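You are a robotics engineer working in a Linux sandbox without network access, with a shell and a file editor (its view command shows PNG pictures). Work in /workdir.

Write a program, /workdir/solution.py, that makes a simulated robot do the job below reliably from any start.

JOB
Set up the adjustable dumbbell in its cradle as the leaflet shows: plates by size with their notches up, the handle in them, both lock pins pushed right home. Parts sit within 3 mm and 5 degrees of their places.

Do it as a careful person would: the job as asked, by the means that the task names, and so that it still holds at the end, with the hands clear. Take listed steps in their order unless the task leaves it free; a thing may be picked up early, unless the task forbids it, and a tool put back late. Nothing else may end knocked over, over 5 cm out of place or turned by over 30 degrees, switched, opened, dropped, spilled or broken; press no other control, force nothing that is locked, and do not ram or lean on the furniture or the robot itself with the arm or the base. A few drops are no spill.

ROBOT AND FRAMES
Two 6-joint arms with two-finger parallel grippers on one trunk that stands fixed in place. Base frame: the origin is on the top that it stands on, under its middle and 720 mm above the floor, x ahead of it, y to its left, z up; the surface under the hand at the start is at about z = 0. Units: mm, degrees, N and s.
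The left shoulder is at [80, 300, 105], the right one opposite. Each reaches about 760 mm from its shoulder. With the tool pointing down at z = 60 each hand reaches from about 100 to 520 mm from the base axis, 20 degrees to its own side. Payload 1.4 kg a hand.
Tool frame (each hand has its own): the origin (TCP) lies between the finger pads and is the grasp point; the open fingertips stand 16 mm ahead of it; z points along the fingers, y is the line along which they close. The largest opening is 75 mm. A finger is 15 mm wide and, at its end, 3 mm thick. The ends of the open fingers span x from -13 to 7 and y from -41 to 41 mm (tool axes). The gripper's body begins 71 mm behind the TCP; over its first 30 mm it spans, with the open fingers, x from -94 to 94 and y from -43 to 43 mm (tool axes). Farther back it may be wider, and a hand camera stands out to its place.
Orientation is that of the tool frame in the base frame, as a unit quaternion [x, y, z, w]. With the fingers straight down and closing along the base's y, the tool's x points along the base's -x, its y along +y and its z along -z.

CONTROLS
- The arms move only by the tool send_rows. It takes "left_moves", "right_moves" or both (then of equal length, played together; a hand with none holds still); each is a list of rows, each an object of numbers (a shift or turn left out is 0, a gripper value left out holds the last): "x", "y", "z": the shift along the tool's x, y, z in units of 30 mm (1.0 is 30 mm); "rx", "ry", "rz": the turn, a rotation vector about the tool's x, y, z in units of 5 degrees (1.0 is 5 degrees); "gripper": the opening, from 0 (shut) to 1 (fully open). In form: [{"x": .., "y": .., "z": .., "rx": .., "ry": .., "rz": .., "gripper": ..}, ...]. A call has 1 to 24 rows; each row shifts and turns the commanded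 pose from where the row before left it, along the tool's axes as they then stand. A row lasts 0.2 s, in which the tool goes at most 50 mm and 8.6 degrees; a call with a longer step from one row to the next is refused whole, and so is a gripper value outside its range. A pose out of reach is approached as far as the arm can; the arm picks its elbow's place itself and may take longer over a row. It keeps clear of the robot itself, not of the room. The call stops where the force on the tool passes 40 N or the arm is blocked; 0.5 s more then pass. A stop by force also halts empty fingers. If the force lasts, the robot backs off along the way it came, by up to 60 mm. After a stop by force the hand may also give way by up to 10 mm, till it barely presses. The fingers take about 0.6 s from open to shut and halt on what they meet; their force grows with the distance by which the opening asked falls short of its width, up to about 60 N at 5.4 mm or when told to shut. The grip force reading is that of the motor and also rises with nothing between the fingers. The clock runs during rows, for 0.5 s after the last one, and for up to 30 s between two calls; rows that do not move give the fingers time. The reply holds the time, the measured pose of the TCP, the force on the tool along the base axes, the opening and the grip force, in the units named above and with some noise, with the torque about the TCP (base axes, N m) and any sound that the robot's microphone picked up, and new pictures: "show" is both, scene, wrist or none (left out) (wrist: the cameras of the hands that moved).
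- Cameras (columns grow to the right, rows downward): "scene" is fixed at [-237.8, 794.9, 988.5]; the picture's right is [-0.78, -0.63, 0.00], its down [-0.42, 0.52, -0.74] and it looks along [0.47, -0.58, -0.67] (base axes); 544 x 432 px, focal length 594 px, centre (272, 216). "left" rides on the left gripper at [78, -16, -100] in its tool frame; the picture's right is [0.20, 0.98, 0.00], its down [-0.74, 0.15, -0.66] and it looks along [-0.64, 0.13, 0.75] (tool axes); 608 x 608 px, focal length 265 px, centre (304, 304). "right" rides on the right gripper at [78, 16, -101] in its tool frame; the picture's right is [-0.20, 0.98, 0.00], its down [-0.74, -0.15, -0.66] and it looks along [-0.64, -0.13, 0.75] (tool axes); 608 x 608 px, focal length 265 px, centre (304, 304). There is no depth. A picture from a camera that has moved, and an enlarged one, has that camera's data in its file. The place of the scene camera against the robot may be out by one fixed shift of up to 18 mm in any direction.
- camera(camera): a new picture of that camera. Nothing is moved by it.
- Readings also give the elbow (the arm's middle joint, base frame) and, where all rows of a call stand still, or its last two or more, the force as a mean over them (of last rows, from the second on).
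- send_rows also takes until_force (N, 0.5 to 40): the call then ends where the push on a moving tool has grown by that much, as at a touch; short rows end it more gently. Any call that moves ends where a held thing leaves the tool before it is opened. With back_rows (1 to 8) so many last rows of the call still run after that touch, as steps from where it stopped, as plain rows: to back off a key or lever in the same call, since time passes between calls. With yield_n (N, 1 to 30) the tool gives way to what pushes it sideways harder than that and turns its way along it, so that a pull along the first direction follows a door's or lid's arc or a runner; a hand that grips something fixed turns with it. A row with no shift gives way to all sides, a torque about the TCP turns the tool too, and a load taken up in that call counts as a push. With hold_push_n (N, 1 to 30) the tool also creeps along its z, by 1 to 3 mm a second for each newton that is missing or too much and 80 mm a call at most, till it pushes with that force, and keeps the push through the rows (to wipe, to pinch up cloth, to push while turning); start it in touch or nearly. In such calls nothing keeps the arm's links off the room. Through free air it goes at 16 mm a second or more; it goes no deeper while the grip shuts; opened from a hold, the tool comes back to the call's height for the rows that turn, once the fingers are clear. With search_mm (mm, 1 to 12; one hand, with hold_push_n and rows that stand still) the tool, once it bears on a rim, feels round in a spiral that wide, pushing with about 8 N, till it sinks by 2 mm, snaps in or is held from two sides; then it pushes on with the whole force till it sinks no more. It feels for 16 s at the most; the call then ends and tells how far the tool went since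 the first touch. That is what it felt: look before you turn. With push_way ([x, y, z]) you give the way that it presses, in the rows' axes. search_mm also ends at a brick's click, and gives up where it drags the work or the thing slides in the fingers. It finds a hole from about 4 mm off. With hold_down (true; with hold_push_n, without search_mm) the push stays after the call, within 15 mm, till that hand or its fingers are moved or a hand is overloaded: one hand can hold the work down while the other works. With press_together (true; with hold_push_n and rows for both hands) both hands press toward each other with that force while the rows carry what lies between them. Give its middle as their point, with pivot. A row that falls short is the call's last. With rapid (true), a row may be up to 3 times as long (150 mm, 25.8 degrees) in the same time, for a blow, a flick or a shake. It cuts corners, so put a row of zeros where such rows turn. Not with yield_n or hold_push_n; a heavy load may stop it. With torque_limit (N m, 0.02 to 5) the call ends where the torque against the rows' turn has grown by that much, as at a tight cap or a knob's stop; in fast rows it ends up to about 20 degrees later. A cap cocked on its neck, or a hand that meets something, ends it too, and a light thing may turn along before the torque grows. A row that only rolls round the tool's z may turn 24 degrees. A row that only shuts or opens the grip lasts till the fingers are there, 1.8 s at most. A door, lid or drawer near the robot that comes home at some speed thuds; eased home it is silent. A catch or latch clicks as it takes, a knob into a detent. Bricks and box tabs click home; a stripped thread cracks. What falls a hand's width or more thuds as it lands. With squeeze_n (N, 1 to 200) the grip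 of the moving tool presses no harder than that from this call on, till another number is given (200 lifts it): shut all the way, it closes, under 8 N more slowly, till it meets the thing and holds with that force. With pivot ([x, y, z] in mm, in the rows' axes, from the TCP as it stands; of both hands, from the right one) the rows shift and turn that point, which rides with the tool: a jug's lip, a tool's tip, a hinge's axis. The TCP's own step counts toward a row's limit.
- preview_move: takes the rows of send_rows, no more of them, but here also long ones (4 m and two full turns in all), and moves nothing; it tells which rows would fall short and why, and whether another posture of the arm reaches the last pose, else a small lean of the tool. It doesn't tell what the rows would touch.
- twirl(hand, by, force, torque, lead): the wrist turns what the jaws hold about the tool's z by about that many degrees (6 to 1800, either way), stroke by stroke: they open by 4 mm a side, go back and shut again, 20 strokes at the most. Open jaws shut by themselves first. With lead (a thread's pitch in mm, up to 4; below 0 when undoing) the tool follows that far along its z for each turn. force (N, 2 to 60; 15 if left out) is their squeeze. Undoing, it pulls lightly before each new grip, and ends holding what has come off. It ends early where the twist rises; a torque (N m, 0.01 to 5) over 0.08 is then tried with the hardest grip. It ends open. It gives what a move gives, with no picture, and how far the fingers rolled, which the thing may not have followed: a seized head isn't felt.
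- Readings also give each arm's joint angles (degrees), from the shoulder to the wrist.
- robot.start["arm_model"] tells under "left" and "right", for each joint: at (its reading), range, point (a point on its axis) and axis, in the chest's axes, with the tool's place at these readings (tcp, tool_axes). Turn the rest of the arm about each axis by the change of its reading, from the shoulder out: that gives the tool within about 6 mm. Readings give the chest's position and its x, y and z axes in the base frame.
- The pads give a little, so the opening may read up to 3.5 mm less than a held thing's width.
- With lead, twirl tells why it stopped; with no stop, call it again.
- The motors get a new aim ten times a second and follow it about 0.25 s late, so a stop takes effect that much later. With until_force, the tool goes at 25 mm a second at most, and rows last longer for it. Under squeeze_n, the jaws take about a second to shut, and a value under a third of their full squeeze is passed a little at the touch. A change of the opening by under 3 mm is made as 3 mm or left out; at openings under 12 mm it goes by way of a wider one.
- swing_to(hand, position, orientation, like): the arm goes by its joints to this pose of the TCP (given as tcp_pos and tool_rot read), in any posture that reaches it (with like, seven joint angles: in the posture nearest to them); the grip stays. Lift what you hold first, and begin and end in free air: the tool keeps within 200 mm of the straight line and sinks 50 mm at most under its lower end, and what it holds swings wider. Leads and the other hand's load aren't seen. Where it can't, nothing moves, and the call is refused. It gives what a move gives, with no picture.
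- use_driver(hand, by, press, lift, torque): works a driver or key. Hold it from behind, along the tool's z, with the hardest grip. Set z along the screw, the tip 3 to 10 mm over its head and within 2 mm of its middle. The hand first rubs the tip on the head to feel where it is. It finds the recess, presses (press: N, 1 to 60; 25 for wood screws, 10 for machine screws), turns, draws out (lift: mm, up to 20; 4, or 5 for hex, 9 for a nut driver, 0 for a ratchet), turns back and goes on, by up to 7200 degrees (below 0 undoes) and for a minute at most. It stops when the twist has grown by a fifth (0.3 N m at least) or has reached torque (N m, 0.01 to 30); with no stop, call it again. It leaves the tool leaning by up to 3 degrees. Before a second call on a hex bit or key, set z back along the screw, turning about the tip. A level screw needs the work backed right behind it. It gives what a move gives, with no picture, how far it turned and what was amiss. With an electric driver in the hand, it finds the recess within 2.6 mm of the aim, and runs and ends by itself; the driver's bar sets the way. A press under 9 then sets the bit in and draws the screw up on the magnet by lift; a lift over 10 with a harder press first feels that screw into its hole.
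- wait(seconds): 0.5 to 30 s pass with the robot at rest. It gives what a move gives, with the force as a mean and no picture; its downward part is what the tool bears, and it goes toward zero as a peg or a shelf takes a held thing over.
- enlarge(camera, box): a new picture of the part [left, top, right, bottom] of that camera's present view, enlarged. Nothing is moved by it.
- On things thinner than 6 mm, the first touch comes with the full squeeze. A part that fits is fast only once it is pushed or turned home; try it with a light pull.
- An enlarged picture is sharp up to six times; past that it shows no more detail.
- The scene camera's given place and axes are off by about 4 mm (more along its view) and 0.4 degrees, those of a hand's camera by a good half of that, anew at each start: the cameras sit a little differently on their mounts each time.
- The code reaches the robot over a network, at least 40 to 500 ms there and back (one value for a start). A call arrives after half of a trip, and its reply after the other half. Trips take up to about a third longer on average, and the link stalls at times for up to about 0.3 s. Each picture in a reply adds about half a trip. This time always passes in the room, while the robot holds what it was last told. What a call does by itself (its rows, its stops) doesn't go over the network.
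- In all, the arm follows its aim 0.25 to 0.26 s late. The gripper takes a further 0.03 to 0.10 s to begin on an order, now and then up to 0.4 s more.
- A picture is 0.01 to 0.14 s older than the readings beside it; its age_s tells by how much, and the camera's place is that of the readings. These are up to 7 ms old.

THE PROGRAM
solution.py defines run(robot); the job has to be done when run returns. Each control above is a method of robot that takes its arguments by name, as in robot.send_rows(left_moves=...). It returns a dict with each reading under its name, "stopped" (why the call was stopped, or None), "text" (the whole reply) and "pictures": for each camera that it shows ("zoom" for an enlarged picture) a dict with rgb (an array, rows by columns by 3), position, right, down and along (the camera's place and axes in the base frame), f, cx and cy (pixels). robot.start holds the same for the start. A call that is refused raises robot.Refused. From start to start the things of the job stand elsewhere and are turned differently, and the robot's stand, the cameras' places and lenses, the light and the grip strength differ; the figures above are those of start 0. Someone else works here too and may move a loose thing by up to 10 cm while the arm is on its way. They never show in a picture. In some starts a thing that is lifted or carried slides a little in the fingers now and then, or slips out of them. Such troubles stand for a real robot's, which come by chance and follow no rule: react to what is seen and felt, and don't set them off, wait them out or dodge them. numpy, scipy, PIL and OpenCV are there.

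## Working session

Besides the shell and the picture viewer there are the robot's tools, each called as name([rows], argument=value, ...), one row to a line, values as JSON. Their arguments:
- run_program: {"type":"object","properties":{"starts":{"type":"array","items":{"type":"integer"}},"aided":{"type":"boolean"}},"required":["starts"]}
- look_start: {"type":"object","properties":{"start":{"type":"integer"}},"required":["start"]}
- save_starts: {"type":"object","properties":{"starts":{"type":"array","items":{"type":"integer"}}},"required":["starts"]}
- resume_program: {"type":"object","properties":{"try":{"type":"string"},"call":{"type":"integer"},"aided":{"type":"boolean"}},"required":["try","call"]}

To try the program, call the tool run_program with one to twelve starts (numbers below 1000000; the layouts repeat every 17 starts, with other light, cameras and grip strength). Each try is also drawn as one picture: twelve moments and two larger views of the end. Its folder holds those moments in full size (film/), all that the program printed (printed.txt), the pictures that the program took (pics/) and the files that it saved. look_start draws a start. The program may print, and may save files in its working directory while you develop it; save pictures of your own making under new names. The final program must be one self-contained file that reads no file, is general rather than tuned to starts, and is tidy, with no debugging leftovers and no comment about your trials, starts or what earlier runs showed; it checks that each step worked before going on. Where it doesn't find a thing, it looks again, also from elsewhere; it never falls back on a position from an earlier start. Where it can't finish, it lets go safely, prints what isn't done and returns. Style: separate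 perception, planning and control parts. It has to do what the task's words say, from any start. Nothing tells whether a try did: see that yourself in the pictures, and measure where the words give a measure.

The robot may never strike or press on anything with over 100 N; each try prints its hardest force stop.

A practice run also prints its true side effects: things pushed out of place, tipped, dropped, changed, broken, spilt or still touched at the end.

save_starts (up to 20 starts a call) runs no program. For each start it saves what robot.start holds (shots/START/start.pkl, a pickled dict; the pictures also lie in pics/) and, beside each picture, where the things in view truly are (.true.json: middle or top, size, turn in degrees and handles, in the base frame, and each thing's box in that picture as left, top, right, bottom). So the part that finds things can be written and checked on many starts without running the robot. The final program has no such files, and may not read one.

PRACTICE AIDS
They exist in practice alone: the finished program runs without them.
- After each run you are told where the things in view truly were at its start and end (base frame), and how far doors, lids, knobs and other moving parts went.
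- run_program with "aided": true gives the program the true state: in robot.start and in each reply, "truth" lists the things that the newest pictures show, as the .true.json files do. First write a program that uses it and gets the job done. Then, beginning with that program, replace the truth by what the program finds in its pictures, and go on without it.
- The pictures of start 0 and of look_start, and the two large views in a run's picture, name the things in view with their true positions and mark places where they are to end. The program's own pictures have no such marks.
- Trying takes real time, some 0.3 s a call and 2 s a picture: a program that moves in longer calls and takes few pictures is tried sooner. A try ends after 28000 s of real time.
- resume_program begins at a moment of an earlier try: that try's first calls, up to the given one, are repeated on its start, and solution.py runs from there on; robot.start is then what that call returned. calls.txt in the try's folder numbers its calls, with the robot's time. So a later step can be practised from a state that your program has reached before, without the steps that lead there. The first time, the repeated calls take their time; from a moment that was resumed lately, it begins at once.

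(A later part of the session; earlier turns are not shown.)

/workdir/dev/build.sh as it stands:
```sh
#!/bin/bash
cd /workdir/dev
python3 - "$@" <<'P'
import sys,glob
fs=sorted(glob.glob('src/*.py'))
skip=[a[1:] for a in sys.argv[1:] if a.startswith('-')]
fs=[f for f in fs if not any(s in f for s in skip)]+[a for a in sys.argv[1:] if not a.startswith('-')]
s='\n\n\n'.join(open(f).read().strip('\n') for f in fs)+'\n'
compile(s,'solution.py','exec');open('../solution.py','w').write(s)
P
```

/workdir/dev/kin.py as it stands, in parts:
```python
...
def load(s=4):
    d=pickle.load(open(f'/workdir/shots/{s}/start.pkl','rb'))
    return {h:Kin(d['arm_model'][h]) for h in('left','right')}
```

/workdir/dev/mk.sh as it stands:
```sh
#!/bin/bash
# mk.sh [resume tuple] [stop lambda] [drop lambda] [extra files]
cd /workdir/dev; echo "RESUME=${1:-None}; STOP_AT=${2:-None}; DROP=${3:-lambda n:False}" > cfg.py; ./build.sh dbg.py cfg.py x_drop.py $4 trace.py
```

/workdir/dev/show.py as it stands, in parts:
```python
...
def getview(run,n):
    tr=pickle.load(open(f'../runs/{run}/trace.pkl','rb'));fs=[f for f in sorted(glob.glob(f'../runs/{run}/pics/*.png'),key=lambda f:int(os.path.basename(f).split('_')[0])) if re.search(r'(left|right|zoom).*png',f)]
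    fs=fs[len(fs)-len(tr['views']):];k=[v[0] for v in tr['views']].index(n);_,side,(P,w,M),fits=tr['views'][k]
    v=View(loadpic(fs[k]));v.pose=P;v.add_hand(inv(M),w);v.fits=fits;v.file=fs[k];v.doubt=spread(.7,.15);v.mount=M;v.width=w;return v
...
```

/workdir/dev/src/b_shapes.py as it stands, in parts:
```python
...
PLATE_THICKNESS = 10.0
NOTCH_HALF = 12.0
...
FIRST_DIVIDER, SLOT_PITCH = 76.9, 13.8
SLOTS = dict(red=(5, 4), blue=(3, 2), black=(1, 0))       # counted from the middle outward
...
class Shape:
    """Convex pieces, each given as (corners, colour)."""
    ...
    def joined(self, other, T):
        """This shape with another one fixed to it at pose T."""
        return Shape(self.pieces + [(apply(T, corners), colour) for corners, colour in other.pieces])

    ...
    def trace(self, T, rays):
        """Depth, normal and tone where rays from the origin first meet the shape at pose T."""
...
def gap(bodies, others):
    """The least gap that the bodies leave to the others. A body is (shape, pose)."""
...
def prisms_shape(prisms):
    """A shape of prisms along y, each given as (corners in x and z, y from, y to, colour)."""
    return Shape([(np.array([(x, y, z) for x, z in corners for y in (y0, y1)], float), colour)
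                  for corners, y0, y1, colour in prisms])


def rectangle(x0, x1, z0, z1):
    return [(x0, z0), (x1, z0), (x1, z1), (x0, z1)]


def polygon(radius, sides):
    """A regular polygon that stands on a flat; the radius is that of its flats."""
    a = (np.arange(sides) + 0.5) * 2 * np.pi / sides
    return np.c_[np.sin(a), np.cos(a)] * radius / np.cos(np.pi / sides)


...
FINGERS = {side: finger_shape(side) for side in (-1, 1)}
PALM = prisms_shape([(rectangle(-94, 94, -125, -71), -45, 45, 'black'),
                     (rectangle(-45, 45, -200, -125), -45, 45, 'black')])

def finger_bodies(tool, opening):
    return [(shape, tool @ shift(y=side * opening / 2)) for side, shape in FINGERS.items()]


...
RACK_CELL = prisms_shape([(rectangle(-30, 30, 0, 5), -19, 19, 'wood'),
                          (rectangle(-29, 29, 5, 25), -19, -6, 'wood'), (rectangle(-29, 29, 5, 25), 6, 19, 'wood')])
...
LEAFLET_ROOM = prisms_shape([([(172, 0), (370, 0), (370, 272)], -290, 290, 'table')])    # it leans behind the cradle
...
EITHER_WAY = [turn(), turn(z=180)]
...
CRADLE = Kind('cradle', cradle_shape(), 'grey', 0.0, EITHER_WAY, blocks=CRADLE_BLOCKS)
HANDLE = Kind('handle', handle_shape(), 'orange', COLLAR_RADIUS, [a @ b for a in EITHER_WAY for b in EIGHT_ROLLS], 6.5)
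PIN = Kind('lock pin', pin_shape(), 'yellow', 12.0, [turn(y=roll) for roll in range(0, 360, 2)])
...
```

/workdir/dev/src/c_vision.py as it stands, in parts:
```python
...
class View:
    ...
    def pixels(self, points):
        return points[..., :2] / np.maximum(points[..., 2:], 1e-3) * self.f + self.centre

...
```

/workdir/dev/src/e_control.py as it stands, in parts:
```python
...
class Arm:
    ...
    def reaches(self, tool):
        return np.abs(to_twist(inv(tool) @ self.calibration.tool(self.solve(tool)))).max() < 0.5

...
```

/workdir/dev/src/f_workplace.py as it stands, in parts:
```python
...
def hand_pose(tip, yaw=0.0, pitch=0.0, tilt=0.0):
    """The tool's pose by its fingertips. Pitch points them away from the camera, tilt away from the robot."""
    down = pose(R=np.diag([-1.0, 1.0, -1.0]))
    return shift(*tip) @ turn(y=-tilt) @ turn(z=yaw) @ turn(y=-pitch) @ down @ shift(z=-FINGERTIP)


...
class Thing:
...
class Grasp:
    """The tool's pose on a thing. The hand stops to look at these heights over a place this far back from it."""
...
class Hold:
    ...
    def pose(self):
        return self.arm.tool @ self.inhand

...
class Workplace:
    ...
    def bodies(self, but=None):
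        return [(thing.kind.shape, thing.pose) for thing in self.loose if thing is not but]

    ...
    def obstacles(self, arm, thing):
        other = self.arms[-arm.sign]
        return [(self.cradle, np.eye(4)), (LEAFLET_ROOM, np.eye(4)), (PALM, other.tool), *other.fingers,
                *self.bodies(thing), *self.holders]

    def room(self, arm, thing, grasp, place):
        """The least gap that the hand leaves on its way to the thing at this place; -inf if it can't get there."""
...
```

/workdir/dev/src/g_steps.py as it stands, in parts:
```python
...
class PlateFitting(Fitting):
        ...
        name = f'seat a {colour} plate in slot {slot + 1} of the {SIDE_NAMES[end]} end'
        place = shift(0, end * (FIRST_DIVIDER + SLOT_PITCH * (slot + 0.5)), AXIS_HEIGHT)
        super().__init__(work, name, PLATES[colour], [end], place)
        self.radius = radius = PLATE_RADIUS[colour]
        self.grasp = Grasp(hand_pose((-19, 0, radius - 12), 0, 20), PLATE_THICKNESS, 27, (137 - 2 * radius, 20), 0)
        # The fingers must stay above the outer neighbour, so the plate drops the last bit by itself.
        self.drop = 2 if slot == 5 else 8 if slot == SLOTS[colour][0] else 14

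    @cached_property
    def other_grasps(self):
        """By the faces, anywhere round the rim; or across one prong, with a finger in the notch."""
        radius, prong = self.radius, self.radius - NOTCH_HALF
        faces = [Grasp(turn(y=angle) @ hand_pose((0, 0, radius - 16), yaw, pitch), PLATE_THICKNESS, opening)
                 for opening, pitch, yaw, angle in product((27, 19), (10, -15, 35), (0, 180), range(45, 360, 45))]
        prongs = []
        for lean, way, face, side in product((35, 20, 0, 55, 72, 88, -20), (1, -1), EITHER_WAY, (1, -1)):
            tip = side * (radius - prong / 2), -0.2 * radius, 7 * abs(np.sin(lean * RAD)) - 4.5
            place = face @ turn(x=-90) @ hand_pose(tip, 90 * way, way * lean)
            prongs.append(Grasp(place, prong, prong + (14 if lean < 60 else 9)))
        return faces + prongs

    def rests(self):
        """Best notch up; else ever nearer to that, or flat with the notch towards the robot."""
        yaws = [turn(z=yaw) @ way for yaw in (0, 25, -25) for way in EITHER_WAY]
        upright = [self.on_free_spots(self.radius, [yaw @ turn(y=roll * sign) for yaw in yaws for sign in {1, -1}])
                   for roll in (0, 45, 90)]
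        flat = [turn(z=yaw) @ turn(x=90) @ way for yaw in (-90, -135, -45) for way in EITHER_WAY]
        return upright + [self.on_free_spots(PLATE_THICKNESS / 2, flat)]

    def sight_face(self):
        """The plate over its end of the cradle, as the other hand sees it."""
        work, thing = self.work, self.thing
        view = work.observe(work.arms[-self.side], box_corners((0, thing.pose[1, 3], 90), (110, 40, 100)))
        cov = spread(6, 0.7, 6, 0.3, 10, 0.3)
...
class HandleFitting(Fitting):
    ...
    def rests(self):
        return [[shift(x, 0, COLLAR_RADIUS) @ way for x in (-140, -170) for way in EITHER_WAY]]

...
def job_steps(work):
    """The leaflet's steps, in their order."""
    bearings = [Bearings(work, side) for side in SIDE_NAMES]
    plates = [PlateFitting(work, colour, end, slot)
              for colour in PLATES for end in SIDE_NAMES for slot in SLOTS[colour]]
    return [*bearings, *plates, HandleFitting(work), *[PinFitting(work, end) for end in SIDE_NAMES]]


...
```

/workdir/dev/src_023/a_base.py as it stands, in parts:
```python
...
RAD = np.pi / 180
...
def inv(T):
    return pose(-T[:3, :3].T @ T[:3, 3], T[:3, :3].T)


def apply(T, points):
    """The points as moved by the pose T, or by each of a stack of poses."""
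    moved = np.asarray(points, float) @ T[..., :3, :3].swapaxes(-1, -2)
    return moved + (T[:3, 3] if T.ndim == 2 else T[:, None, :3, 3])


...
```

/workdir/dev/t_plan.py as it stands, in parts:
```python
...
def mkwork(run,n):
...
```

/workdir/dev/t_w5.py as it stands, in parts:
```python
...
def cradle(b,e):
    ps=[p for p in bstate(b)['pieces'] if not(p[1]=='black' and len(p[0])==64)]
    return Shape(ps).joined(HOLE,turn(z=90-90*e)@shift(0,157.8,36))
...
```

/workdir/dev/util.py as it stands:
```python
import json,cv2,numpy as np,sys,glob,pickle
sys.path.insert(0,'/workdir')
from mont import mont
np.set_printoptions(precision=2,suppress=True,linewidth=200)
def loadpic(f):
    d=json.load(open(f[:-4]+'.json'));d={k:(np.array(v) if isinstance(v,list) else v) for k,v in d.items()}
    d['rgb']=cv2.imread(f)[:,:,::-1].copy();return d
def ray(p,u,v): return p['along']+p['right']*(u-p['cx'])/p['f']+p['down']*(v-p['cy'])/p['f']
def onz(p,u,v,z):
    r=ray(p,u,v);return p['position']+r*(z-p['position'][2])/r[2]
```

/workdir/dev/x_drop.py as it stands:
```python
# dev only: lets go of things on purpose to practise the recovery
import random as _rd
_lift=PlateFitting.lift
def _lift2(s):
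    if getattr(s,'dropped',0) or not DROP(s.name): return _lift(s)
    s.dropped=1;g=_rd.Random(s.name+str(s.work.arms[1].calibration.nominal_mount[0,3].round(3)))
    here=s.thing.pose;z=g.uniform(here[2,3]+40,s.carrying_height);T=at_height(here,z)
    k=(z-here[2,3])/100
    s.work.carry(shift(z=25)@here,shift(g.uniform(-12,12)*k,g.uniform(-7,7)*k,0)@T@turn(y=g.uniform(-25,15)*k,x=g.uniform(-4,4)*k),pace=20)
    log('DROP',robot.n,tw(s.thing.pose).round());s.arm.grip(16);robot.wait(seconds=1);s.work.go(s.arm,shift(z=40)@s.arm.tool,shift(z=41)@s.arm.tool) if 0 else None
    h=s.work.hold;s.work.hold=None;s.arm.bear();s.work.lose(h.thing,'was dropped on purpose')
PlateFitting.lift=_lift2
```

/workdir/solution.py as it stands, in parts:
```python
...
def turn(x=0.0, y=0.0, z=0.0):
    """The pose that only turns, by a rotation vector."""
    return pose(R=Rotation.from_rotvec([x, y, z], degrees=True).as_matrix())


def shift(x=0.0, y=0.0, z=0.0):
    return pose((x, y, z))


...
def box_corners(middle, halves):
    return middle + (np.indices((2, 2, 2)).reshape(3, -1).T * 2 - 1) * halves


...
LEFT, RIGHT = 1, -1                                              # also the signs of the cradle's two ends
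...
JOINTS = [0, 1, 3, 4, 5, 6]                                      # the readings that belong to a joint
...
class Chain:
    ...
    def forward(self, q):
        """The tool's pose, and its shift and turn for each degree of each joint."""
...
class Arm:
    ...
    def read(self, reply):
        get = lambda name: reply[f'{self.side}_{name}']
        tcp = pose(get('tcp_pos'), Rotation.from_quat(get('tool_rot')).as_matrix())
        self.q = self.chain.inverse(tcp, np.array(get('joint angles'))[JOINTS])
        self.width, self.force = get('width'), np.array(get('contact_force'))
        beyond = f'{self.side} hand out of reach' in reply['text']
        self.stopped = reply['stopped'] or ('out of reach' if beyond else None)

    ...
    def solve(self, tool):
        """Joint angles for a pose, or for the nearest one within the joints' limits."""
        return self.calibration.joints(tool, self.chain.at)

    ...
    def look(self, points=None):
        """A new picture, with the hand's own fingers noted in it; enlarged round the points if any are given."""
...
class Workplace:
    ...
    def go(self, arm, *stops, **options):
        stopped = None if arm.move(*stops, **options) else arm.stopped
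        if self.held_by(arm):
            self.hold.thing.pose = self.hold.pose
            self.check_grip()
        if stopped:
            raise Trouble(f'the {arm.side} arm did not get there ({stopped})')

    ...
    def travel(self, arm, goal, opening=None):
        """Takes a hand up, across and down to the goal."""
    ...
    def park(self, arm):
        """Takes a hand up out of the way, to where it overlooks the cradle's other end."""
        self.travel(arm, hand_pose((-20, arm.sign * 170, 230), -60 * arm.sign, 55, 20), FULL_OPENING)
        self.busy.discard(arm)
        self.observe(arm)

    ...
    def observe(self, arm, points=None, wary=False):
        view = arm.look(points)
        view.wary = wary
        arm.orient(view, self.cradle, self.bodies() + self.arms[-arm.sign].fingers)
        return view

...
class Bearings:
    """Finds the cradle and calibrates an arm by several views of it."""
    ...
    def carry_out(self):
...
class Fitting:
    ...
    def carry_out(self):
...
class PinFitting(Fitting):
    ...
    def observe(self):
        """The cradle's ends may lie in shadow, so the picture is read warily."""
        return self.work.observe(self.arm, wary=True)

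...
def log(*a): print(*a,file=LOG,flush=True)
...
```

```bash
cd /workdir/dev && export OMP_NUM_THREADS=1 && cat core.py; cat > t_palm.py <<'P'
from show import *
run='026_start302';tr=pickle.load(open(f'../runs/{run}/trace.pkl','rb'));V=tr['views']
ims=[]
for k,v in enumerate(V):
    if 306<v[0]<335 and v[1]=='left' and V[k-1][1]=='right' and len(ims)<1 or v[0]>290 and v[1]=='right' and 0:
        a=getview(run,v[0]);P,w,M=V[k-1][2];tool=P@inv(M)
        im=cv2.resize(np.uint8(255*(a.rgb[:,:,::-1]/255.)**.5),None,fx=1.6,fy=1.6,interpolation=cv2.INTER_CUBIC)
        for sh,T in [(PALM,tool),*finger_bodies(tool,w)]:
            for s,e in zip(sh.starts,sh.ends):
                p=(a.pixels(apply(inv(a.pose)@T,np.array([s,e])))*1.6).astype(int);cv2.line(im,tuple(p[0].tolist()),tuple(p[1].tolist()),(0,255,0),1,cv2.LINE_AA)
        ims.append(im[:600]);print(v[0])
cv2.imwrite('/tmp/a.png',np.vstack(ims))
P
python3 -W ignore t_palm.py
```

```text
import glob as _g
for _f in sorted(_g.glob('/workdir/dev/src/*.py')): exec(compile(open(_f).read(),_f,'exec'))
from util import *
def draw(v,shape,T,others=(),img=None,col=(0,255,0),s=1,sp=3):
    if img is None: img=cv2.resize(np.uint8(255*(v.rgb[:,:,::-1]/255.)**.75),None,fx=s,fy=s,interpolation=cv2.INTER_CUBIC)
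    for u in v.pixels(apply(T,visible_edges(v,shape,T,others,sp).points)): cv2.circle(img,tuple(int(x) for x in ((u+.5)*s-.5)*16),10,col,-1,cv2.LINE_AA,4)
    return img
310
```

View /tmp/a.png

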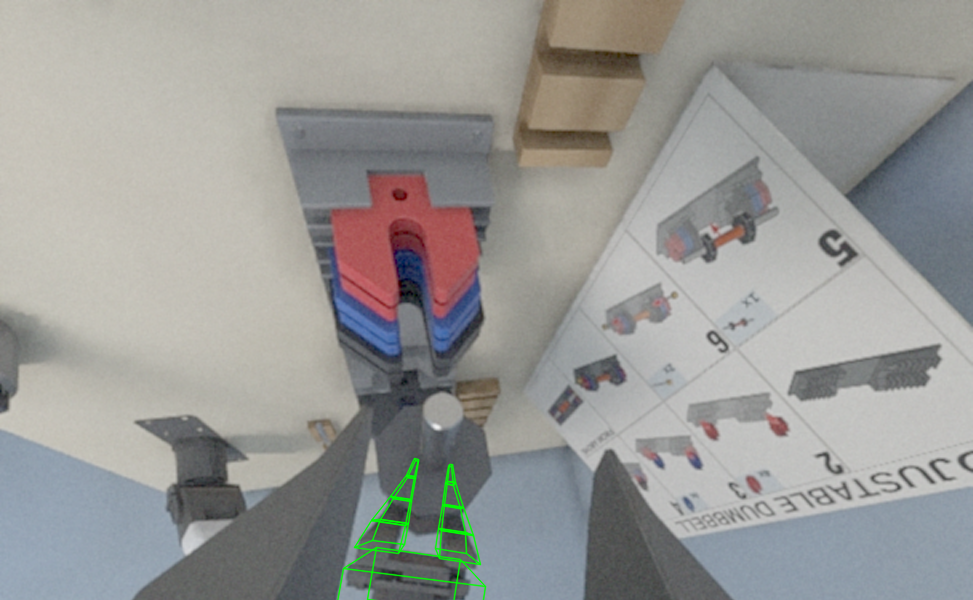

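```bash
cd /workdir/runs && for r in 014_start1 019_start102 019_start104 019_start108 019_start110; do echo "--- $r"; grep -A30 "STOPPED" $r/log.txt | grep -E "STOPPED|heard|sight|found|stray|TROUBLE" | head -5 | sed -E 's/STOPPED.*/STOPPED/' | cut -c1-190; done; cd ../dev; cat > t_reach.py <<'P'
from t_plan import *
w=mkwork('027_start316',39);a=w.arms[1]
print('base',inv(a.calibration.base)[:3,3])
for y in (0,100,200,300,400):
    print(y,[(tilt,max([x for x in range(100,420,5) if a.reaches(hand_pose((x,y,3),90,0,tilt))],default=0)) for tilt in (-10,0,10,20,30,45,60)])
for y in (0,100,200,300,400):
    print('min',y,[(tilt,min([x for x in range(-340,0,10) if a.reaches(hand_pose((x,y,3),0,0,tilt))],default=0)) for tilt in (-30,-10,0,20)])
P
python3 -W ignore t_reach.py
```

```text
--- 014_start1
  go 135 r [  75. -180.  203.] err [10.6  1.9 -8.7  0.8 -0.8 -0.6] F [ 0.  -1.1 -1.8] w 0.0 STOPPED
TROUBLE 136 the red plate slipped out of the fingers
  sight 138 red 0.17 48 [  21.9 -201.7   44.    -0.    -0.    12.8] true-est [ 8.1 15.7 -8. ] y-69.0 t90
  sight 138 red 0.29 104 [  23.5 -185.6   42.     0.    -0.    49.6] true-est [ 6.5 -0.4 -6. ] y-69.0 t90
 found red plate []
--- 019_start102
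  go 167 l [-30. 113. 228.] err [ 12.2  -1.4 -55.1  -1.4   1.9   0.5] F [ 0.1  0.3 -1.5] w 0.0 STOPPED
--- 019_start104
  go 155 l [ 74. 373. 214.] err [10.2  1.2  0.4  0.3 -2.2  0.2] F [-1.1  0.1 -1.9] w 0.0 STOPPED
--- 019_start108
  go 101 r [  73. -290.  202.] err [ 13.3  -1.2 -47.1   0.2   5.   -0.1] F [-1.3 -0.5 -2. ] w 0.0 STOPPED
--- 019_start110
  go 159 l [-43. 112. 217.] err [10.8 -4.3 -3.4 -1.9 -0.3  0.6] F [ 0.9 -0.9  1.7] w 0.0 STOPPED
base [345.72 -15.3    0.54]
0 [(-10, 0), (0, 0), (10, 0), (20, 0), (30, 0), (45, 355), (60, 405)]
100 [(-10, 130), (0, 195), (10, 240), (20, 290), (30, 335), (45, 395), (60, 415)]
200 [(-10, 155), (0, 220), (10, 265), (20, 315), (30, 360), (45, 415), (60, 415)]
300 [(-10, 160), (0, 220), (10, 270), (20, 315), (30, 365), (45, 415), (60, 415)]
400 [(-10, 145), (0, 205), (10, 255), (20, 300), (30, 350), (45, 410), (60, 415)]
min 0 [(-30, -340), (-10, -340), (0, -340), (20, -340)]
min 100 [(-30, -340), (-10, -340), (0, -340), (20, -340)]
min 200 [(-30, -340), (-10, -340), (0, -340), (20, -300)]
min 300 [(-30, -340), (-10, -320), (0, -300), (20, -250)]
min 400 [(-30, -340), (-10, -340), (0, -340), (20, -300)]
```

```bash
cd /workdir/dev && cat > e11.py <<'P'
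def _run(r):
    w=Workplace(r)
    for s in (LEFT,RIGHT): Bearings(w,s).carry_out()
    L,R=w.arms[LEFT],w.arms[RIGHT];w.park(R);out=[]
    for tool,op in ((hand_pose((0,70,70),0,0),30),(hand_pose((0,70,70),90,0),30),(hand_pose((0,70,70),90,0),75),(hand_pose((0,90,70),-45,0),50)):
        w.travel(L,tool,op);w.observe(L);w.observe(R)
        v=R.look(apply(L.tool,box_corners((0,0,-90),(120,70,130))));out.append((v.rgb,v.f,v.centre,v.pose,L.tool,L.width,L.calibration.mount))
    pickle.dump(out,open('palm.pkl','wb'))
    w.travel(L,hand_pose((0,200,160),0,15),75)
    for goal in (hand_pose((-40,260,190),10,25),hand_pose((60,300,190),-40,5)):
        q=L.solve(goal);T=L.chain.forward(q)[0];like=np.zeros(7);like[JOINTS]=q
        o=r.swing_to(hand='left',position=T[:3,3].tolist(),orientation=Rotation.from_matrix(T[:3,:3]).as_quat().tolist(),like=like.tolist());L.read(o);log(o['text'][:200],'dq',L.q-q)
        L.aim=q;log('bias',L.bias)
        w.go(L,shift(20,20,20)@goal);w.go(L,shift(-60,-60,-20)@goal@turn(z=30));w.go(L,goal)
P
./mk.sh None None "lambda n:False" "" && cat e11.py | sed 's/^def _run(r)/def _run(r)/' >> ../solution.py && tail -5 ../solution.py | cut -c1-100
```

```text
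    for goal in (hand_pose((-40,260,190),10,25),hand_pose((60,300,190),-40,5)):
        q=L.solve(goal);T=L.chain.forward(q)[0];like=np.zeros(7);like[JOINTS]=q
        o=r.swing_to(hand='left',position=T[:3,3].tolist(),orientation=Rotation.from_matrix(T[:3,:3]
        L.aim=q;log('bias',L.bias)
        w.go(L,shift(20,20,20)@goal);w.go(L,shift(-60,-60,-20)@goal@turn(z=30));w.go(L,goal)
```

run_program(starts=[302], aided=true)

```text
start 302: the program ran to its end; ended at 108 s after 52 calls; force stops 0; side effects: none; picture: runs/028_start302/film.png
truly, at the start (base frame, mm): large weight plate middle [455.0, 312.0, 57.0], turned -90.0 degrees; large weight plate middle [455.0, 198.0, 57.0], turned -90.0 degrees; medium weight plate middle [455.0, 350.0, 51.0], turned -90.0 degrees; medium weight plate middle [455.0, 236.0, 51.0], turned -90.0 degrees; small weight plate middle [455.0, 160.0, 45.0], turned -90.0 degrees; small weight plate middle [455.0, 274.0, 45.0], turned -90.0 degrees; lock pin middle [230.0, 268.0, 12.0], turned -1.0 degrees; large weight plate middle [455.0, -390.0, 57.0], turned -90.0 degrees; large weight plate middle [455.0, -276.0, 57.0], turned -90.0 degrees; medium weight plate middle [455.0, -238.0, 51.0], turned -90.0 degrees; medium weight plate middle [455.0, -352.0, 51.0], turned -90.0 degrees; small weight plate middle [455.0, -200.0, 45.0], turned -90.0 degrees; small weight plate middle [455.0, -314.0, 45.0], turned -90.0 degrees; lock pin middle [230.0, -308.0, 12.0], turned -179.0 degrees; dumbbell handle middle [182.0, -30.0, 40.0], turned -107.0 degrees; steel handle weight middle [230.0, 495.0, 50.0], turned -90.0 degrees
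truly, at the end (base frame, mm): large weight plate middle [455.0, 312.0, 57.0], turned -90.0 degrees; large weight plate middle [455.0, 198.0, 57.0], turned -90.0 degrees; medium weight plate middle [455.0, 350.0, 51.0], turned -90.0 degrees; medium weight plate middle [455.0, 236.0, 51.0], turned -90.0 degrees; small weight plate middle [455.0, 160.0, 45.0], turned -90.0 degrees; small weight plate middle [455.0, 274.0, 45.0], turned -90.0 degrees; lock pin middle [230.0, 268.0, 12.0], turned -1.0 degrees; large weight plate middle [455.0, -390.0, 57.0], turned -90.0 degrees; large weight plate middle [455.0, -276.0, 57.0], turned -90.0 degrees; medium weight plate middle [455.0, -238.0, 51.0], turned -90.0 degrees; medium weight plate middle [455.0, -352.0, 51.0], turned -90.0 degrees; small weight plate middle [455.0, -200.0, 45.0], turned -90.0 degrees; small weight plate middle [455.0, -314.0, 45.0], turned -90.0 degrees; lock pin middle [230.0, -308.0, 12.0], turned -179.0 degrees; dumbbell handle middle [182.0, -30.0, 40.0], turned -107.0 degrees; steel handle weight middle [230.0, 495.0, 50.0], turned -90.0 degrees
```

```bash
cd /workdir/dev && export OMP_NUM_THREADS=1 && tail -22 ../runs/028_start302/log.txt | cut -c1-200; cat > t_palm.py <<'P'
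from show import *
ims=[]
for rgb,f,c,P,tool,w,M in pickle.load(open('../runs/028_start302/palm.pkl','rb')):
    im=np.ascontiguousarray(np.uint8(255*(rgb[:,:,::-1]/255.)**.5))
    for sh,T in [(PALM,tool),*finger_bodies(tool,w)]:
        for s,e in zip(sh.starts,sh.ends):
            p=apply(inv(P)@T,np.array([s,e]));p=(p[:,:2]/p[:,2:]*f+c).astype(int);cv2.line(im,tuple(p[0].tolist()),tuple(p[1].tolist()),(0,255,0),1,cv2.LINE_AA)
    ims.append(cv2.resize(im[::-1,::-1],(608,608)))
cv2.imwrite('/tmp/a.png',np.vstack([np.hstack(ims[:2]),np.hstack(ims[2:])]))
P
python3 -W ignore t_palm.py
```

```text
left_contact_force: [0.1, 0.3, 0.8]
left_wrist_torque: [-0.02, -0.03, -0.02]
left_width: 75.0
left_gripper_fo dq [ 0.36  0.01 -0.78  0.71 -0.12 -0.09]
bias [ 0.18 -0.01 -0.24  0.19  0.07  0.14]
  go 46 l [-27. 279. 225.] err [ 0.7 -1.  -0.  -0.1 -0.1 -0.2] F [-1.3 -0.5 -0.9] w 75.0 
  go 47 l [-107.  199.  185.] err [-0.8  0.2 -1.7  0.4  0.3  0.5] F [-0.1 -0.2 -0.3] w 75.0 
  go 48 l [-47. 259. 205.] err [ 1.4 -0.5  1.5 -0.2 -0.2 -0.1] F [-0.8  0.5 -0.5] w 75.0 
time: 100.8
left_tcp_pos: [406.9, 278.4, 212.1]
left_tool_rot: [0.329, 0.936, 0.014, 0.128]
left_contact_force: [-1.0, -0.7, -0.5]
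left_wrist_torque: [0.02, -0.02, 0.04]
left_width: 75.0
left_gripper_ dq [ 0.23 -0.52  0.6  -0.5   0.29  0.47]
bias [ 0.02 -0.4  -0.02  0.1   0.07 -0.15]
  go 50 l [ 79. 321. 226.] err [ -0.9   1.    2.1   0.5 -13.8   0.1] F [ 0.9 -0.4  0.8] w 75.0 
  go 51 l [ -1. 241. 186.] err [-0.2  0.5 -0.9 -0.2 -1.9 -0.3] F [ 1.  -0.6  1.7] w 75.0 
  go 52 l [ 59. 301. 206.] err [-1.6 -0.7  0.8 -0.5 -8.4 -0.1] F [-1.6 -1.4 -0.7] w 75.0 
cal [ -0.3   0.2   0.8   0.5  -0.4  -1.4  -0.3  -0.1   1.3  -0.1  -0.1  -0.1 -10.9   5.3   1.2  -0.1   0.2  -1.5]
cal [ -0.2  -0.5   0.7   3.7   0.3   1.6   1.7  -0.9  -3.   -0.   -0.1  -0.1 -24.  -16.    0.8  -0.2   0.1  -0.9]
END calls 52 t 108.3 real 70
```

View /tmp/a.png

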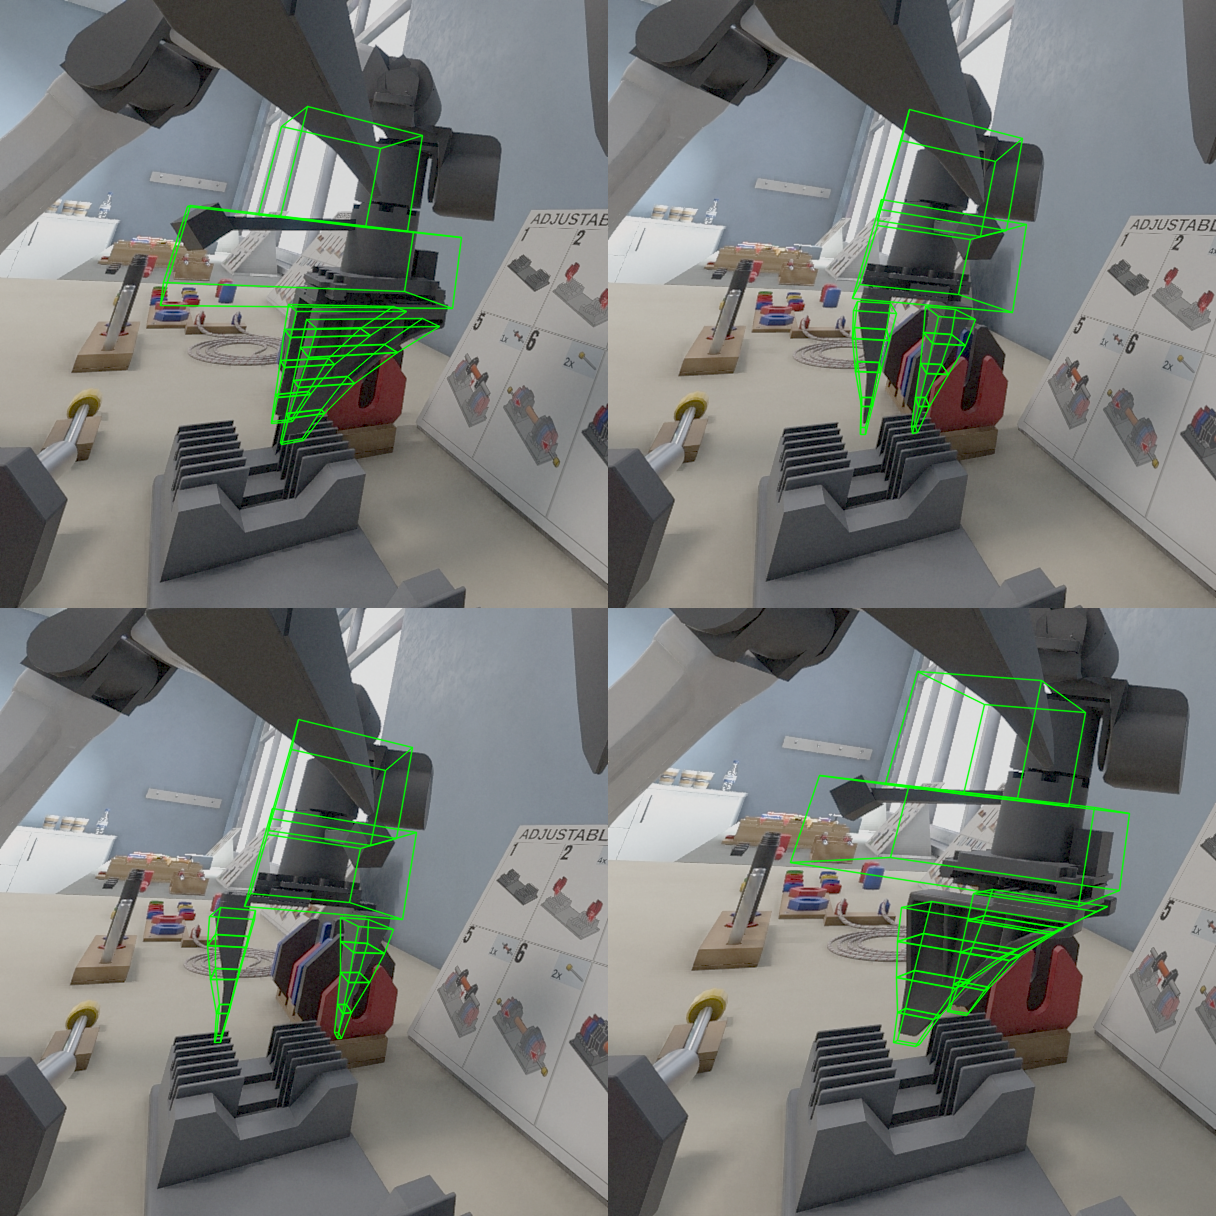

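```bash
cd /workdir/dev && export OMP_NUM_THREADS=1 && python3 - <<'P'
s=open('src/b_shapes.py').read()
old=s[s.index("PALM = prisms_shape("):s.index("def finger_bodies")]
new='''PALM = prisms_shape([(rectangle(-92, 8, -88, -58), -45, 45, 'black'),         # the fingers' rail
                     (rectangle(-92, -12, -135, -88), -32, 32, 'black'),      # their motor
                     (rectangle(-12, 66, -130, -112), -25, 25, 'black'),      # the camera's boom
                     (rectangle(66, 97, -130, -94), -30, 30, 'black'),        # the camera
                     (polygon(45, 8) * [1.6, 1] - [44, 178], -72, 72, 'black')])      # the wrist


'''
open('src/b_shapes.py','w').write(s.replace(old,new))
P
python3 -W ignore t_palm.py
cat > t_cov.py <<'P'
from t_plan import *
import sys
RACK={1:dict(red=(180,294),blue=(256,370),black=(218,332)),-1:dict(red=(180,294),blue=(218,332),black=(256,370))}
_W=mkwork('027_start316',39)
def scene(k,rng):
    w=_W;w.cradle=CRADLE.shape;w.loose=[];w.holders=[];w.lost=[]
    steps=job_steps(w)[2:14];things=[]
    for f in steps:
        c=f.kind.colour;y=f.side*RACK[f.side][c][0 if SLOTS[c][0]==round((abs(f.place[1,3])-FIRST_DIVIDER)/SLOT_PITCH-.5) else 1]
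        things.append(Thing(f.kind,shift(105,y,f.kind.height)));w.holders.append((RACK_CELL,shift(105,y,0)))
    for f in steps[:k]: w.cradle=w.cradle.joined(f.kind.shape,f.place)
    w.loose=things[k:];things[k].strayed=True
    w.extra=[(HANDLE.shape,shift(rng.uniform(-212,-100),rng.uniform(-25,25),40)@turn(z=rng.uniform(-20,20))),(PIN.shape,shift(-120,325,12)),(PIN.shape,shift(-120,-325,12)@turn(z=180))]
    w.leaflet=shift(rng.uniform(174,195),rng.uniform(-75,52),0)
    return w,steps[k],things[k]
LEAF=prisms_shape([([(0,0),(193,0),(193,265)],-210,210,'table')])
def sample(seed,mode):
    rng=np.random.default_rng(seed)
    while 1:
        w,f,t=scene(rng.integers(12),rng);y0=t.pose[1,3]
        if mode=='flat': T=shift(105+rng.normal()*80,y0+rng.normal()*70,5)@turn(z=rng.uniform(0,360))@turn(x=rng.choice([-90,90]))
        else: T=shift(105+rng.normal()*140,y0+rng.normal()*25,f.radius)@turn(z=rng.normal()*12)@turn(y=45*rng.integers(8))
        obs=[(w.cradle,np.eye(4)),*w.bodies(t),*w.holders,*w.extra,(LEAF,w.leaflet)]
        if -330<T[0,3]<340 and gap([(t.kind.shape,T)],obs)>-.01: t.pose=T;return w,f,t
if __name__=='__main__':
    known=int(sys.argv[3]);ok=0;N=int(sys.argv[2]);t0=time.time()
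    for seed in range(N):
        w,f,t=sample(seed,sys.argv[1]);a=w.arms[f.side]
        if known: LEAFLET_ROOM=Shape([(apply(w.leaflet,LEAF.corners),'table')]);globals()['LEAFLET_ROOM']=LEAFLET_ROOM;Workplace.obstacles.__globals__['LEAFLET_ROOM']=LEAFLET_ROOM
        best=max(w.room(a,t,g,t.pose) for g in f.other_grasps);ok+=best>1
        if best<=1: print(seed,t.kind.colour,len(w.loose),t.pose[:3,3].round(),'up',t.pose[:3,2].round(1),round(best,1),w.leaflet[:2,3].round())
    print(ok,'of',N,time.time()-t0)
P
(python3 -W ignore t_cov.py flat 60 1 > /tmp/c1 &  python3 -W ignore t_cov.py up 40 1 > /tmp/c2; wait); cat /tmp/c1 /tmp/c2
```

```text
0 blue 7 [213. 425.   5.] up [-0.6 -0.8  0. ] -8.0 [186. -34.]
13 black 2 [ 251. -254.    5.] up [-0.5 -0.8  0. ] 1.0 [176.  45.]
14 blue 5 [ 173. -409.    5.] up [-0.9  0.5  0. ] -9.5 [178. -52.]
15 blue 5 [ 185. -269.    5.] up [-0.8 -0.5  0. ] -17.3 [195.  23.]
16 blue 5 [ 226. -483.    5.] up [-0.6 -0.8  0. ] -inf [191. -56.]
19 blue 5 [ 231. -348.    5.] up [ 0.7 -0.7  0. ] -6.1 [179. -70.]
20 blue 5 [ 157. -540.    5.] up [0.4 0.9 0. ] -inf [185. -47.]
27 blue 5 [ 210. -309.    5.] up [ 0.9 -0.4  0. ] -9.2 [176.  -6.]
32 black 2 [ 239. -223.    5.] up [0.9 0.5 0. ] -15.6 [188.  48.]
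33 red 11 [181. 300.   5.] up [ 1.  -0.3  0. ] -11.9 [194. -37.]
38 red 10 [141. -73.   5.] up [-0.4 -0.9  0. ] -2.3 [194. -70.]
40 blue 7 [239. 409.   5.] up [0.5 0.8 0. ] -17.9 [191. -53.]
43 black 2 [ 258. -342.    5.] up [ 0.7 -0.7  0. ] -inf [186. -69.]
46 red 10 [ 199. -257.    5.] up [-1.   0.2  0. ] -14.7 [193.   4.]
54 blue 8 [ 23. 318.   5.] up [ 1. -0.  0.] -9.2 [181.  31.]
59 black 3 [210. 296.   5.] up [ 0.6 -0.8  0. ] 0.6 [185.  27.]
44 of 60 53.436684131622314
3 black 3 [-178.  326.   52.] up [0. 0. 1.] -inf [176. -20.]
26 red 9 [ 229. -284.   40.] up [ 1.  -0.2  0. ] -2.2 [189.  43.]
27 black 1 [-198. -370.   52.] up [-0.7 -0.   0.7] -inf [193. -37.]
29 blue 5 [-200. -303.   46.] up [0.7 0.2 0.7] -inf [177.   9.]
32 black 2 [ 340. -244.   52.] up [ 0.6 -0.3  0.7] -2.7 [188.  48.]
33 red 11 [239. 296.  40.] up [ 0. -0. -1.] -4.8 [194. -37.]
37 red 11 [-253.  256.   40.] up [-0.7 -0.1 -0.7] -inf [181. -18.]
33 of 40 25.39221692085266
```

View /tmp/a.png

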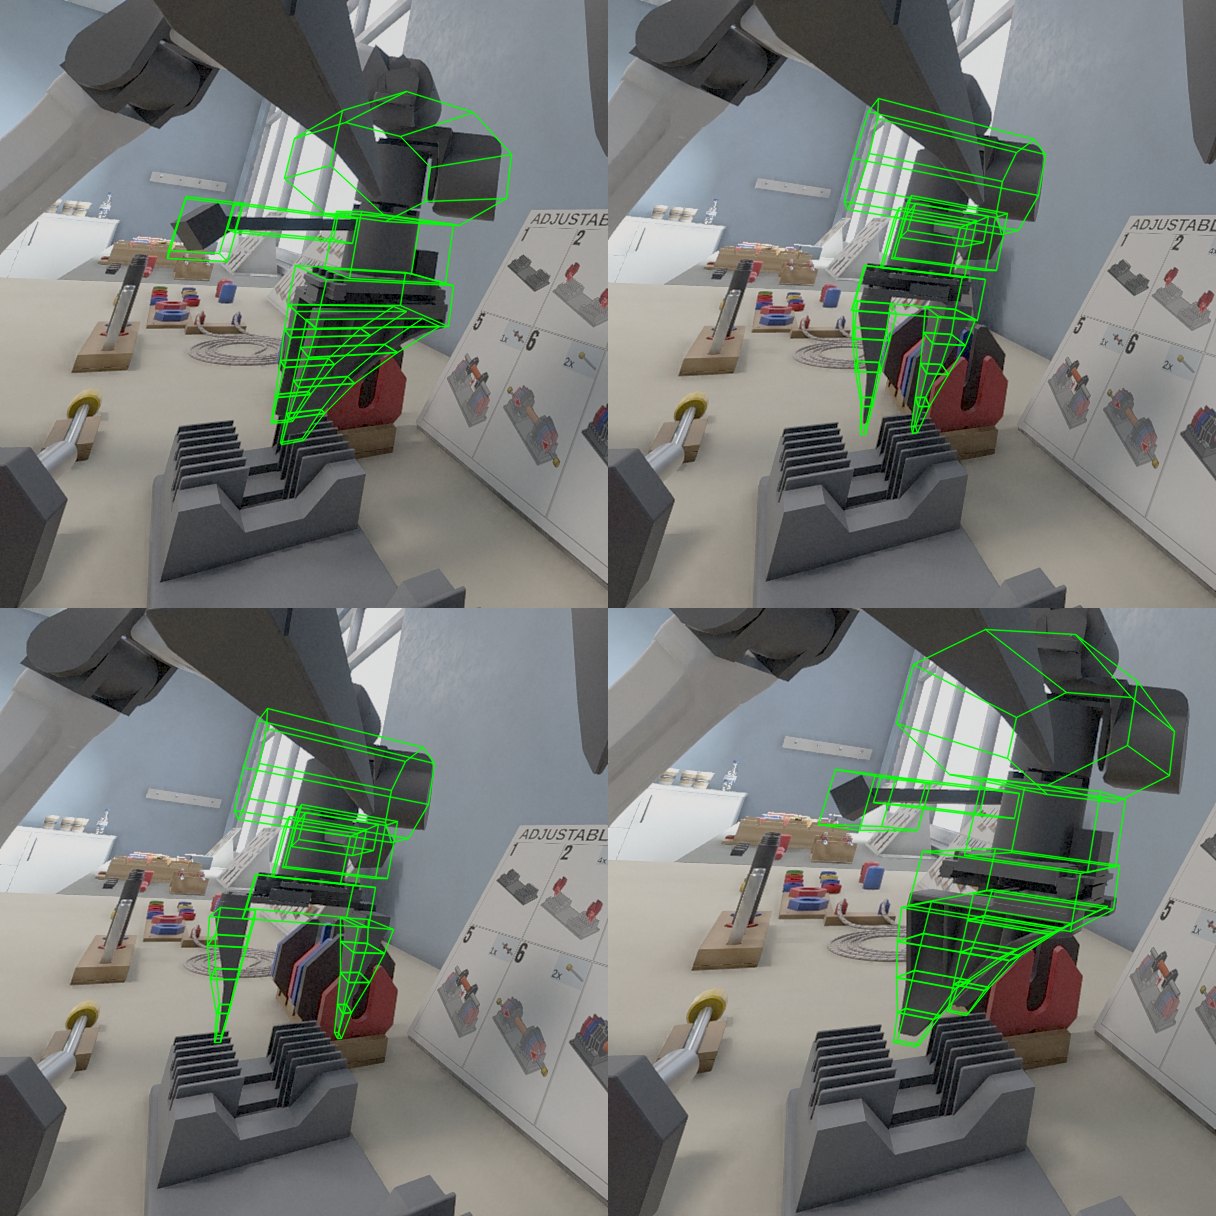

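```bash
cd /workdir/dev && export OMP_NUM_THREADS=1 && python3 - <<'P'
s=open('src/b_shapes.py').read()
s=s.replace("(polygon(45, 8) * [1.6, 1] - [44, 178], -72, 72, 'black')])      # the wrist","(rectangle(-122, 34, -215, -135), -75, 75, 'black')])    # the wrist")
open('src/b_shapes.py','w').write(s)
s=open('src/g_steps.py').read()
old=s[s.index("    @cached_property\n    def other_grasps"):s.index("    def rests(self):\n        \"\"\"Best notch up")]
new='''    @cached_property
    def other_grasps(self):
        """By the faces, anywhere round the rim; or across the ring, from the notch to one of the flats."""
        radius, grasps = self.radius, []
        for opening, pitch, yaw, angle in product((27, 19), (10, -5, 25, -20, 40), (0, 180), range(45, 360, 45)):
            place = turn(y=angle) @ hand_pose((0, 0, radius - 16), yaw, pitch)
            grasps.append(Grasp(place, PLATE_THICKNESS, opening))
        leans = (35, 20, 10, 0, 45, 55, 72, 88, -10, -20, -35)
        for flat, lean, way, face in product((90, -90, 180, 135, -135), leans, (1, -1), EITHER_WAY):
            prong = abs(flat) == 90
            inner, along = (NOTCH_HALF, -0.2 * radius * np.sign(flat)) if prong else (8.5, 0)
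            tip = along, (radius + inner) / 2, 7 * abs(np.sin(lean * RAD)) - 4.5
            place = face @ turn(y=flat) @ turn(x=90) @ hand_pose(tip, 90 - 90 * way, lean)
            if prong or abs(lean) < 40:
                grasps.append(Grasp(place, radius - inner, radius - inner + (14 if lean < 60 else 9)))
        return grasps

'''
open('src/g_steps.py','w').write(s.replace(old,new))
P
cat > t_g.py <<'P'
from t_cov import *
w,f,t=sample(1,'flat')
for g in f.other_grasps[140:]:
    r=gap(finger_bodies(g.pose,g.opening),[(f.kind.shape,np.eye(4))]);c=gap(finger_bodies(g.pose,g.width),[(f.kind.shape,np.eye(4))])
    if g.pose[1,2]<0 and f.other_grasps.index(g)%4<2: print(apply(g.pose,[0,0,16]).round(1),g.pose[:3,2].round(2),g.pose[:3,0].round(2),g.width,round(r,1),round(c,1))
P
python3 -W ignore t_g.py | head -60
```

```text
[-26.   -0.5   8. ] [-0.   -0.82 -0.57] [ 0.   -0.57  0.82] 28.0 7.0 0.0
[-26.   -2.1   8. ] [ 0.   -0.94 -0.34] [ 0.   -0.34  0.94] 28.0 6.3 -0.0
[-26.   -3.3   8. ] [ 0.   -0.98 -0.17] [ 0.   -0.17  0.98] 28.0 5.2 -0.0
[-26.   -4.5   8. ] [ 0. -1. -0.] [ 0. -0.  1.] 28.0 3.6 0.0
[-26.    0.4   8. ] [-0.   -0.71 -0.71] [ 0.   -0.71  0.71] 28.0 7.0 0.0
[-26.    1.2   8. ] [-0.   -0.57 -0.82] [ 0.   -0.82  0.57] 28.0 5.5 0.0
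[-26.    2.2   8. ] [-0.   -0.31 -0.95] [ 0.   -0.95  0.31] 28.0 4.5 0.0
[-26.    2.5   8. ] [-0.   -0.03 -1.  ] [ 0.   -1.    0.03] 28.0 4.5 0.0
[-26.   -3.3   8. ] [ 0.   -0.98  0.17] [0.   0.17 0.98] 28.0 2.1 -0.7
[-26.   -2.1   8. ] [ 0.   -0.94  0.34] [0.   0.34 0.94] 28.0 0.4 -1.8
[-26.   -0.5   8. ] [ 0.   -0.82  0.57] [0.   0.57 0.82] 28.0 -1.6 -2.0
[26.  -0.5  8. ] [-0.   -0.82  0.57] [-0.   -0.57 -0.82] 28.0 3.5 -0.0
[26.  -2.1  8. ] [-0.   -0.94  0.34] [ 0.   -0.34 -0.94] 28.0 5.2 -0.0
[26.  -3.3  8. ] [-0.   -0.98  0.17] [ 0.   -0.17 -0.98] 28.0 5.2 -0.0
[26.  -4.5  8. ] [-0. -1. -0.] [ 0. -0. -1.] 28.0 6.8 -0.0
[26.   0.4  8. ] [-0.   -0.71  0.71] [-0.   -0.71 -0.71] 28.0 1.8 -0.5
[26.   1.2  8. ] [-0.   -0.57  0.82] [-0.   -0.82 -0.57] 28.0 0.4 -1.8
[26.   2.2  8. ] [-0.   -0.31  0.95] [-0.   -0.95 -0.31] 28.0 -2.4 -3.1
[26.   2.5  8. ] [-0.   -0.03  1.  ] [-0.   -1.   -0.03] 28.0 -7.5 -7.8
[26.  -3.3  8. ] [-0.   -0.98 -0.17] [ 0.    0.17 -0.98] 28.0 6.2 -0.0
[26.  -2.1  8. ] [-0.   -0.94 -0.34] [ 0.    0.34 -0.94] 28.0 7.0 -0.0
[26.  -0.5  8. ] [-0.   -0.82 -0.57] [ 0.    0.57 -0.82] 28.0 7.0 -0.0
[ -0.   -0.5 -24.2] [ 0.57 -0.82  0.  ] [-0.82 -0.57  0.  ] 31.5 -0.0 -1.7
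[ -0.   -2.1 -24.2] [ 0.34 -0.94  0.  ] [-0.94 -0.34  0.  ] 31.5 1.8 -0.0
[ -0.   -3.3 -24.2] [ 0.17 -0.98  0.  ] [-0.98 -0.17  0.  ] 31.5 2.5 -0.0
[ -0.   -4.5 -24.2] [-0. -1.  0.] [-1.  0.  0.] 31.5 -0.0 -1.8
[ -0.   -3.3 -24.2] [-0.17 -0.98  0.  ] [-0.98  0.17  0.  ] 31.5 -0.0 -2.7
[ -0.   -2.1 -24.2] [-0.34 -0.94  0.  ] [-0.94  0.34  0.  ] 31.5 -0.5 -2.7
[ -0.   -0.5 -24.2] [-0.57 -0.82  0.  ] [-0.82  0.57 -0.  ] 31.5 -3.5 -3.5
[-17.1  -0.5 -17.1] [ 0.41 -0.82 -0.41] [-0.58 -0.57  0.58] 31.5 2.0 -0.0
[-17.1  -2.1 -17.1] [ 0.24 -0.94 -0.24] [-0.66 -0.34  0.66] 31.5 2.9 0.0
[-17.1  -3.3 -17.1] [ 0.12 -0.98 -0.12] [-0.7  -0.17  0.7 ] 31.5 1.8 -0.0
[-17.1  -4.5 -17.1] [ 0. -1.  0.] [-0.71  0.    0.71] 31.5 -0.7 -1.1
[-17.1  -3.3 -17.1] [-0.12 -0.98  0.12] [-0.7   0.17  0.7 ] 31.5 -1.5 -1.2
[-17.1  -2.1 -17.1] [-0.24 -0.94  0.24] [-0.66  0.34  0.66] 31.5 -1.9 -1.3
[-17.1  -0.5 -17.1] [-0.41 -0.82  0.41] [-0.58  0.57  0.58] 31.5 -3.5 -2.8
[ 17.1  -0.5 -17.1] [ 0.41 -0.82  0.41] [-0.58 -0.57 -0.58] 31.5 -0.9 -1.3
[ 17.1  -2.1 -17.1] [ 0.24 -0.94  0.24] [-0.66 -0.34 -0.66] 31.5 1.2 -0.0
[ 17.1  -3.3 -17.1] [ 0.12 -0.98  0.12] [-0.7  -0.17 -0.7 ] 31.5 2.3 -0.0
[ 17.1  -4.5 -17.1] [-0. -1.  0.] [-0.71  0.   -0.71] 31.5 2.5 -0.6
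[ 17.1  -3.3 -17.1] [-0.12 -0.98 -0.12] [-0.7   0.17 -0.7 ] 31.5 1.1 -1.6
[ 17.1  -2.1 -17.1] [-0.24 -0.94 -0.24] [-0.66  0.34 -0.66] 31.5 -0.5 -1.8
[ 17.1  -0.5 -17.1] [-0.41 -0.82 -0.41] [-0.58  0.57 -0.58] 31.5 -1.9 -3.5
```

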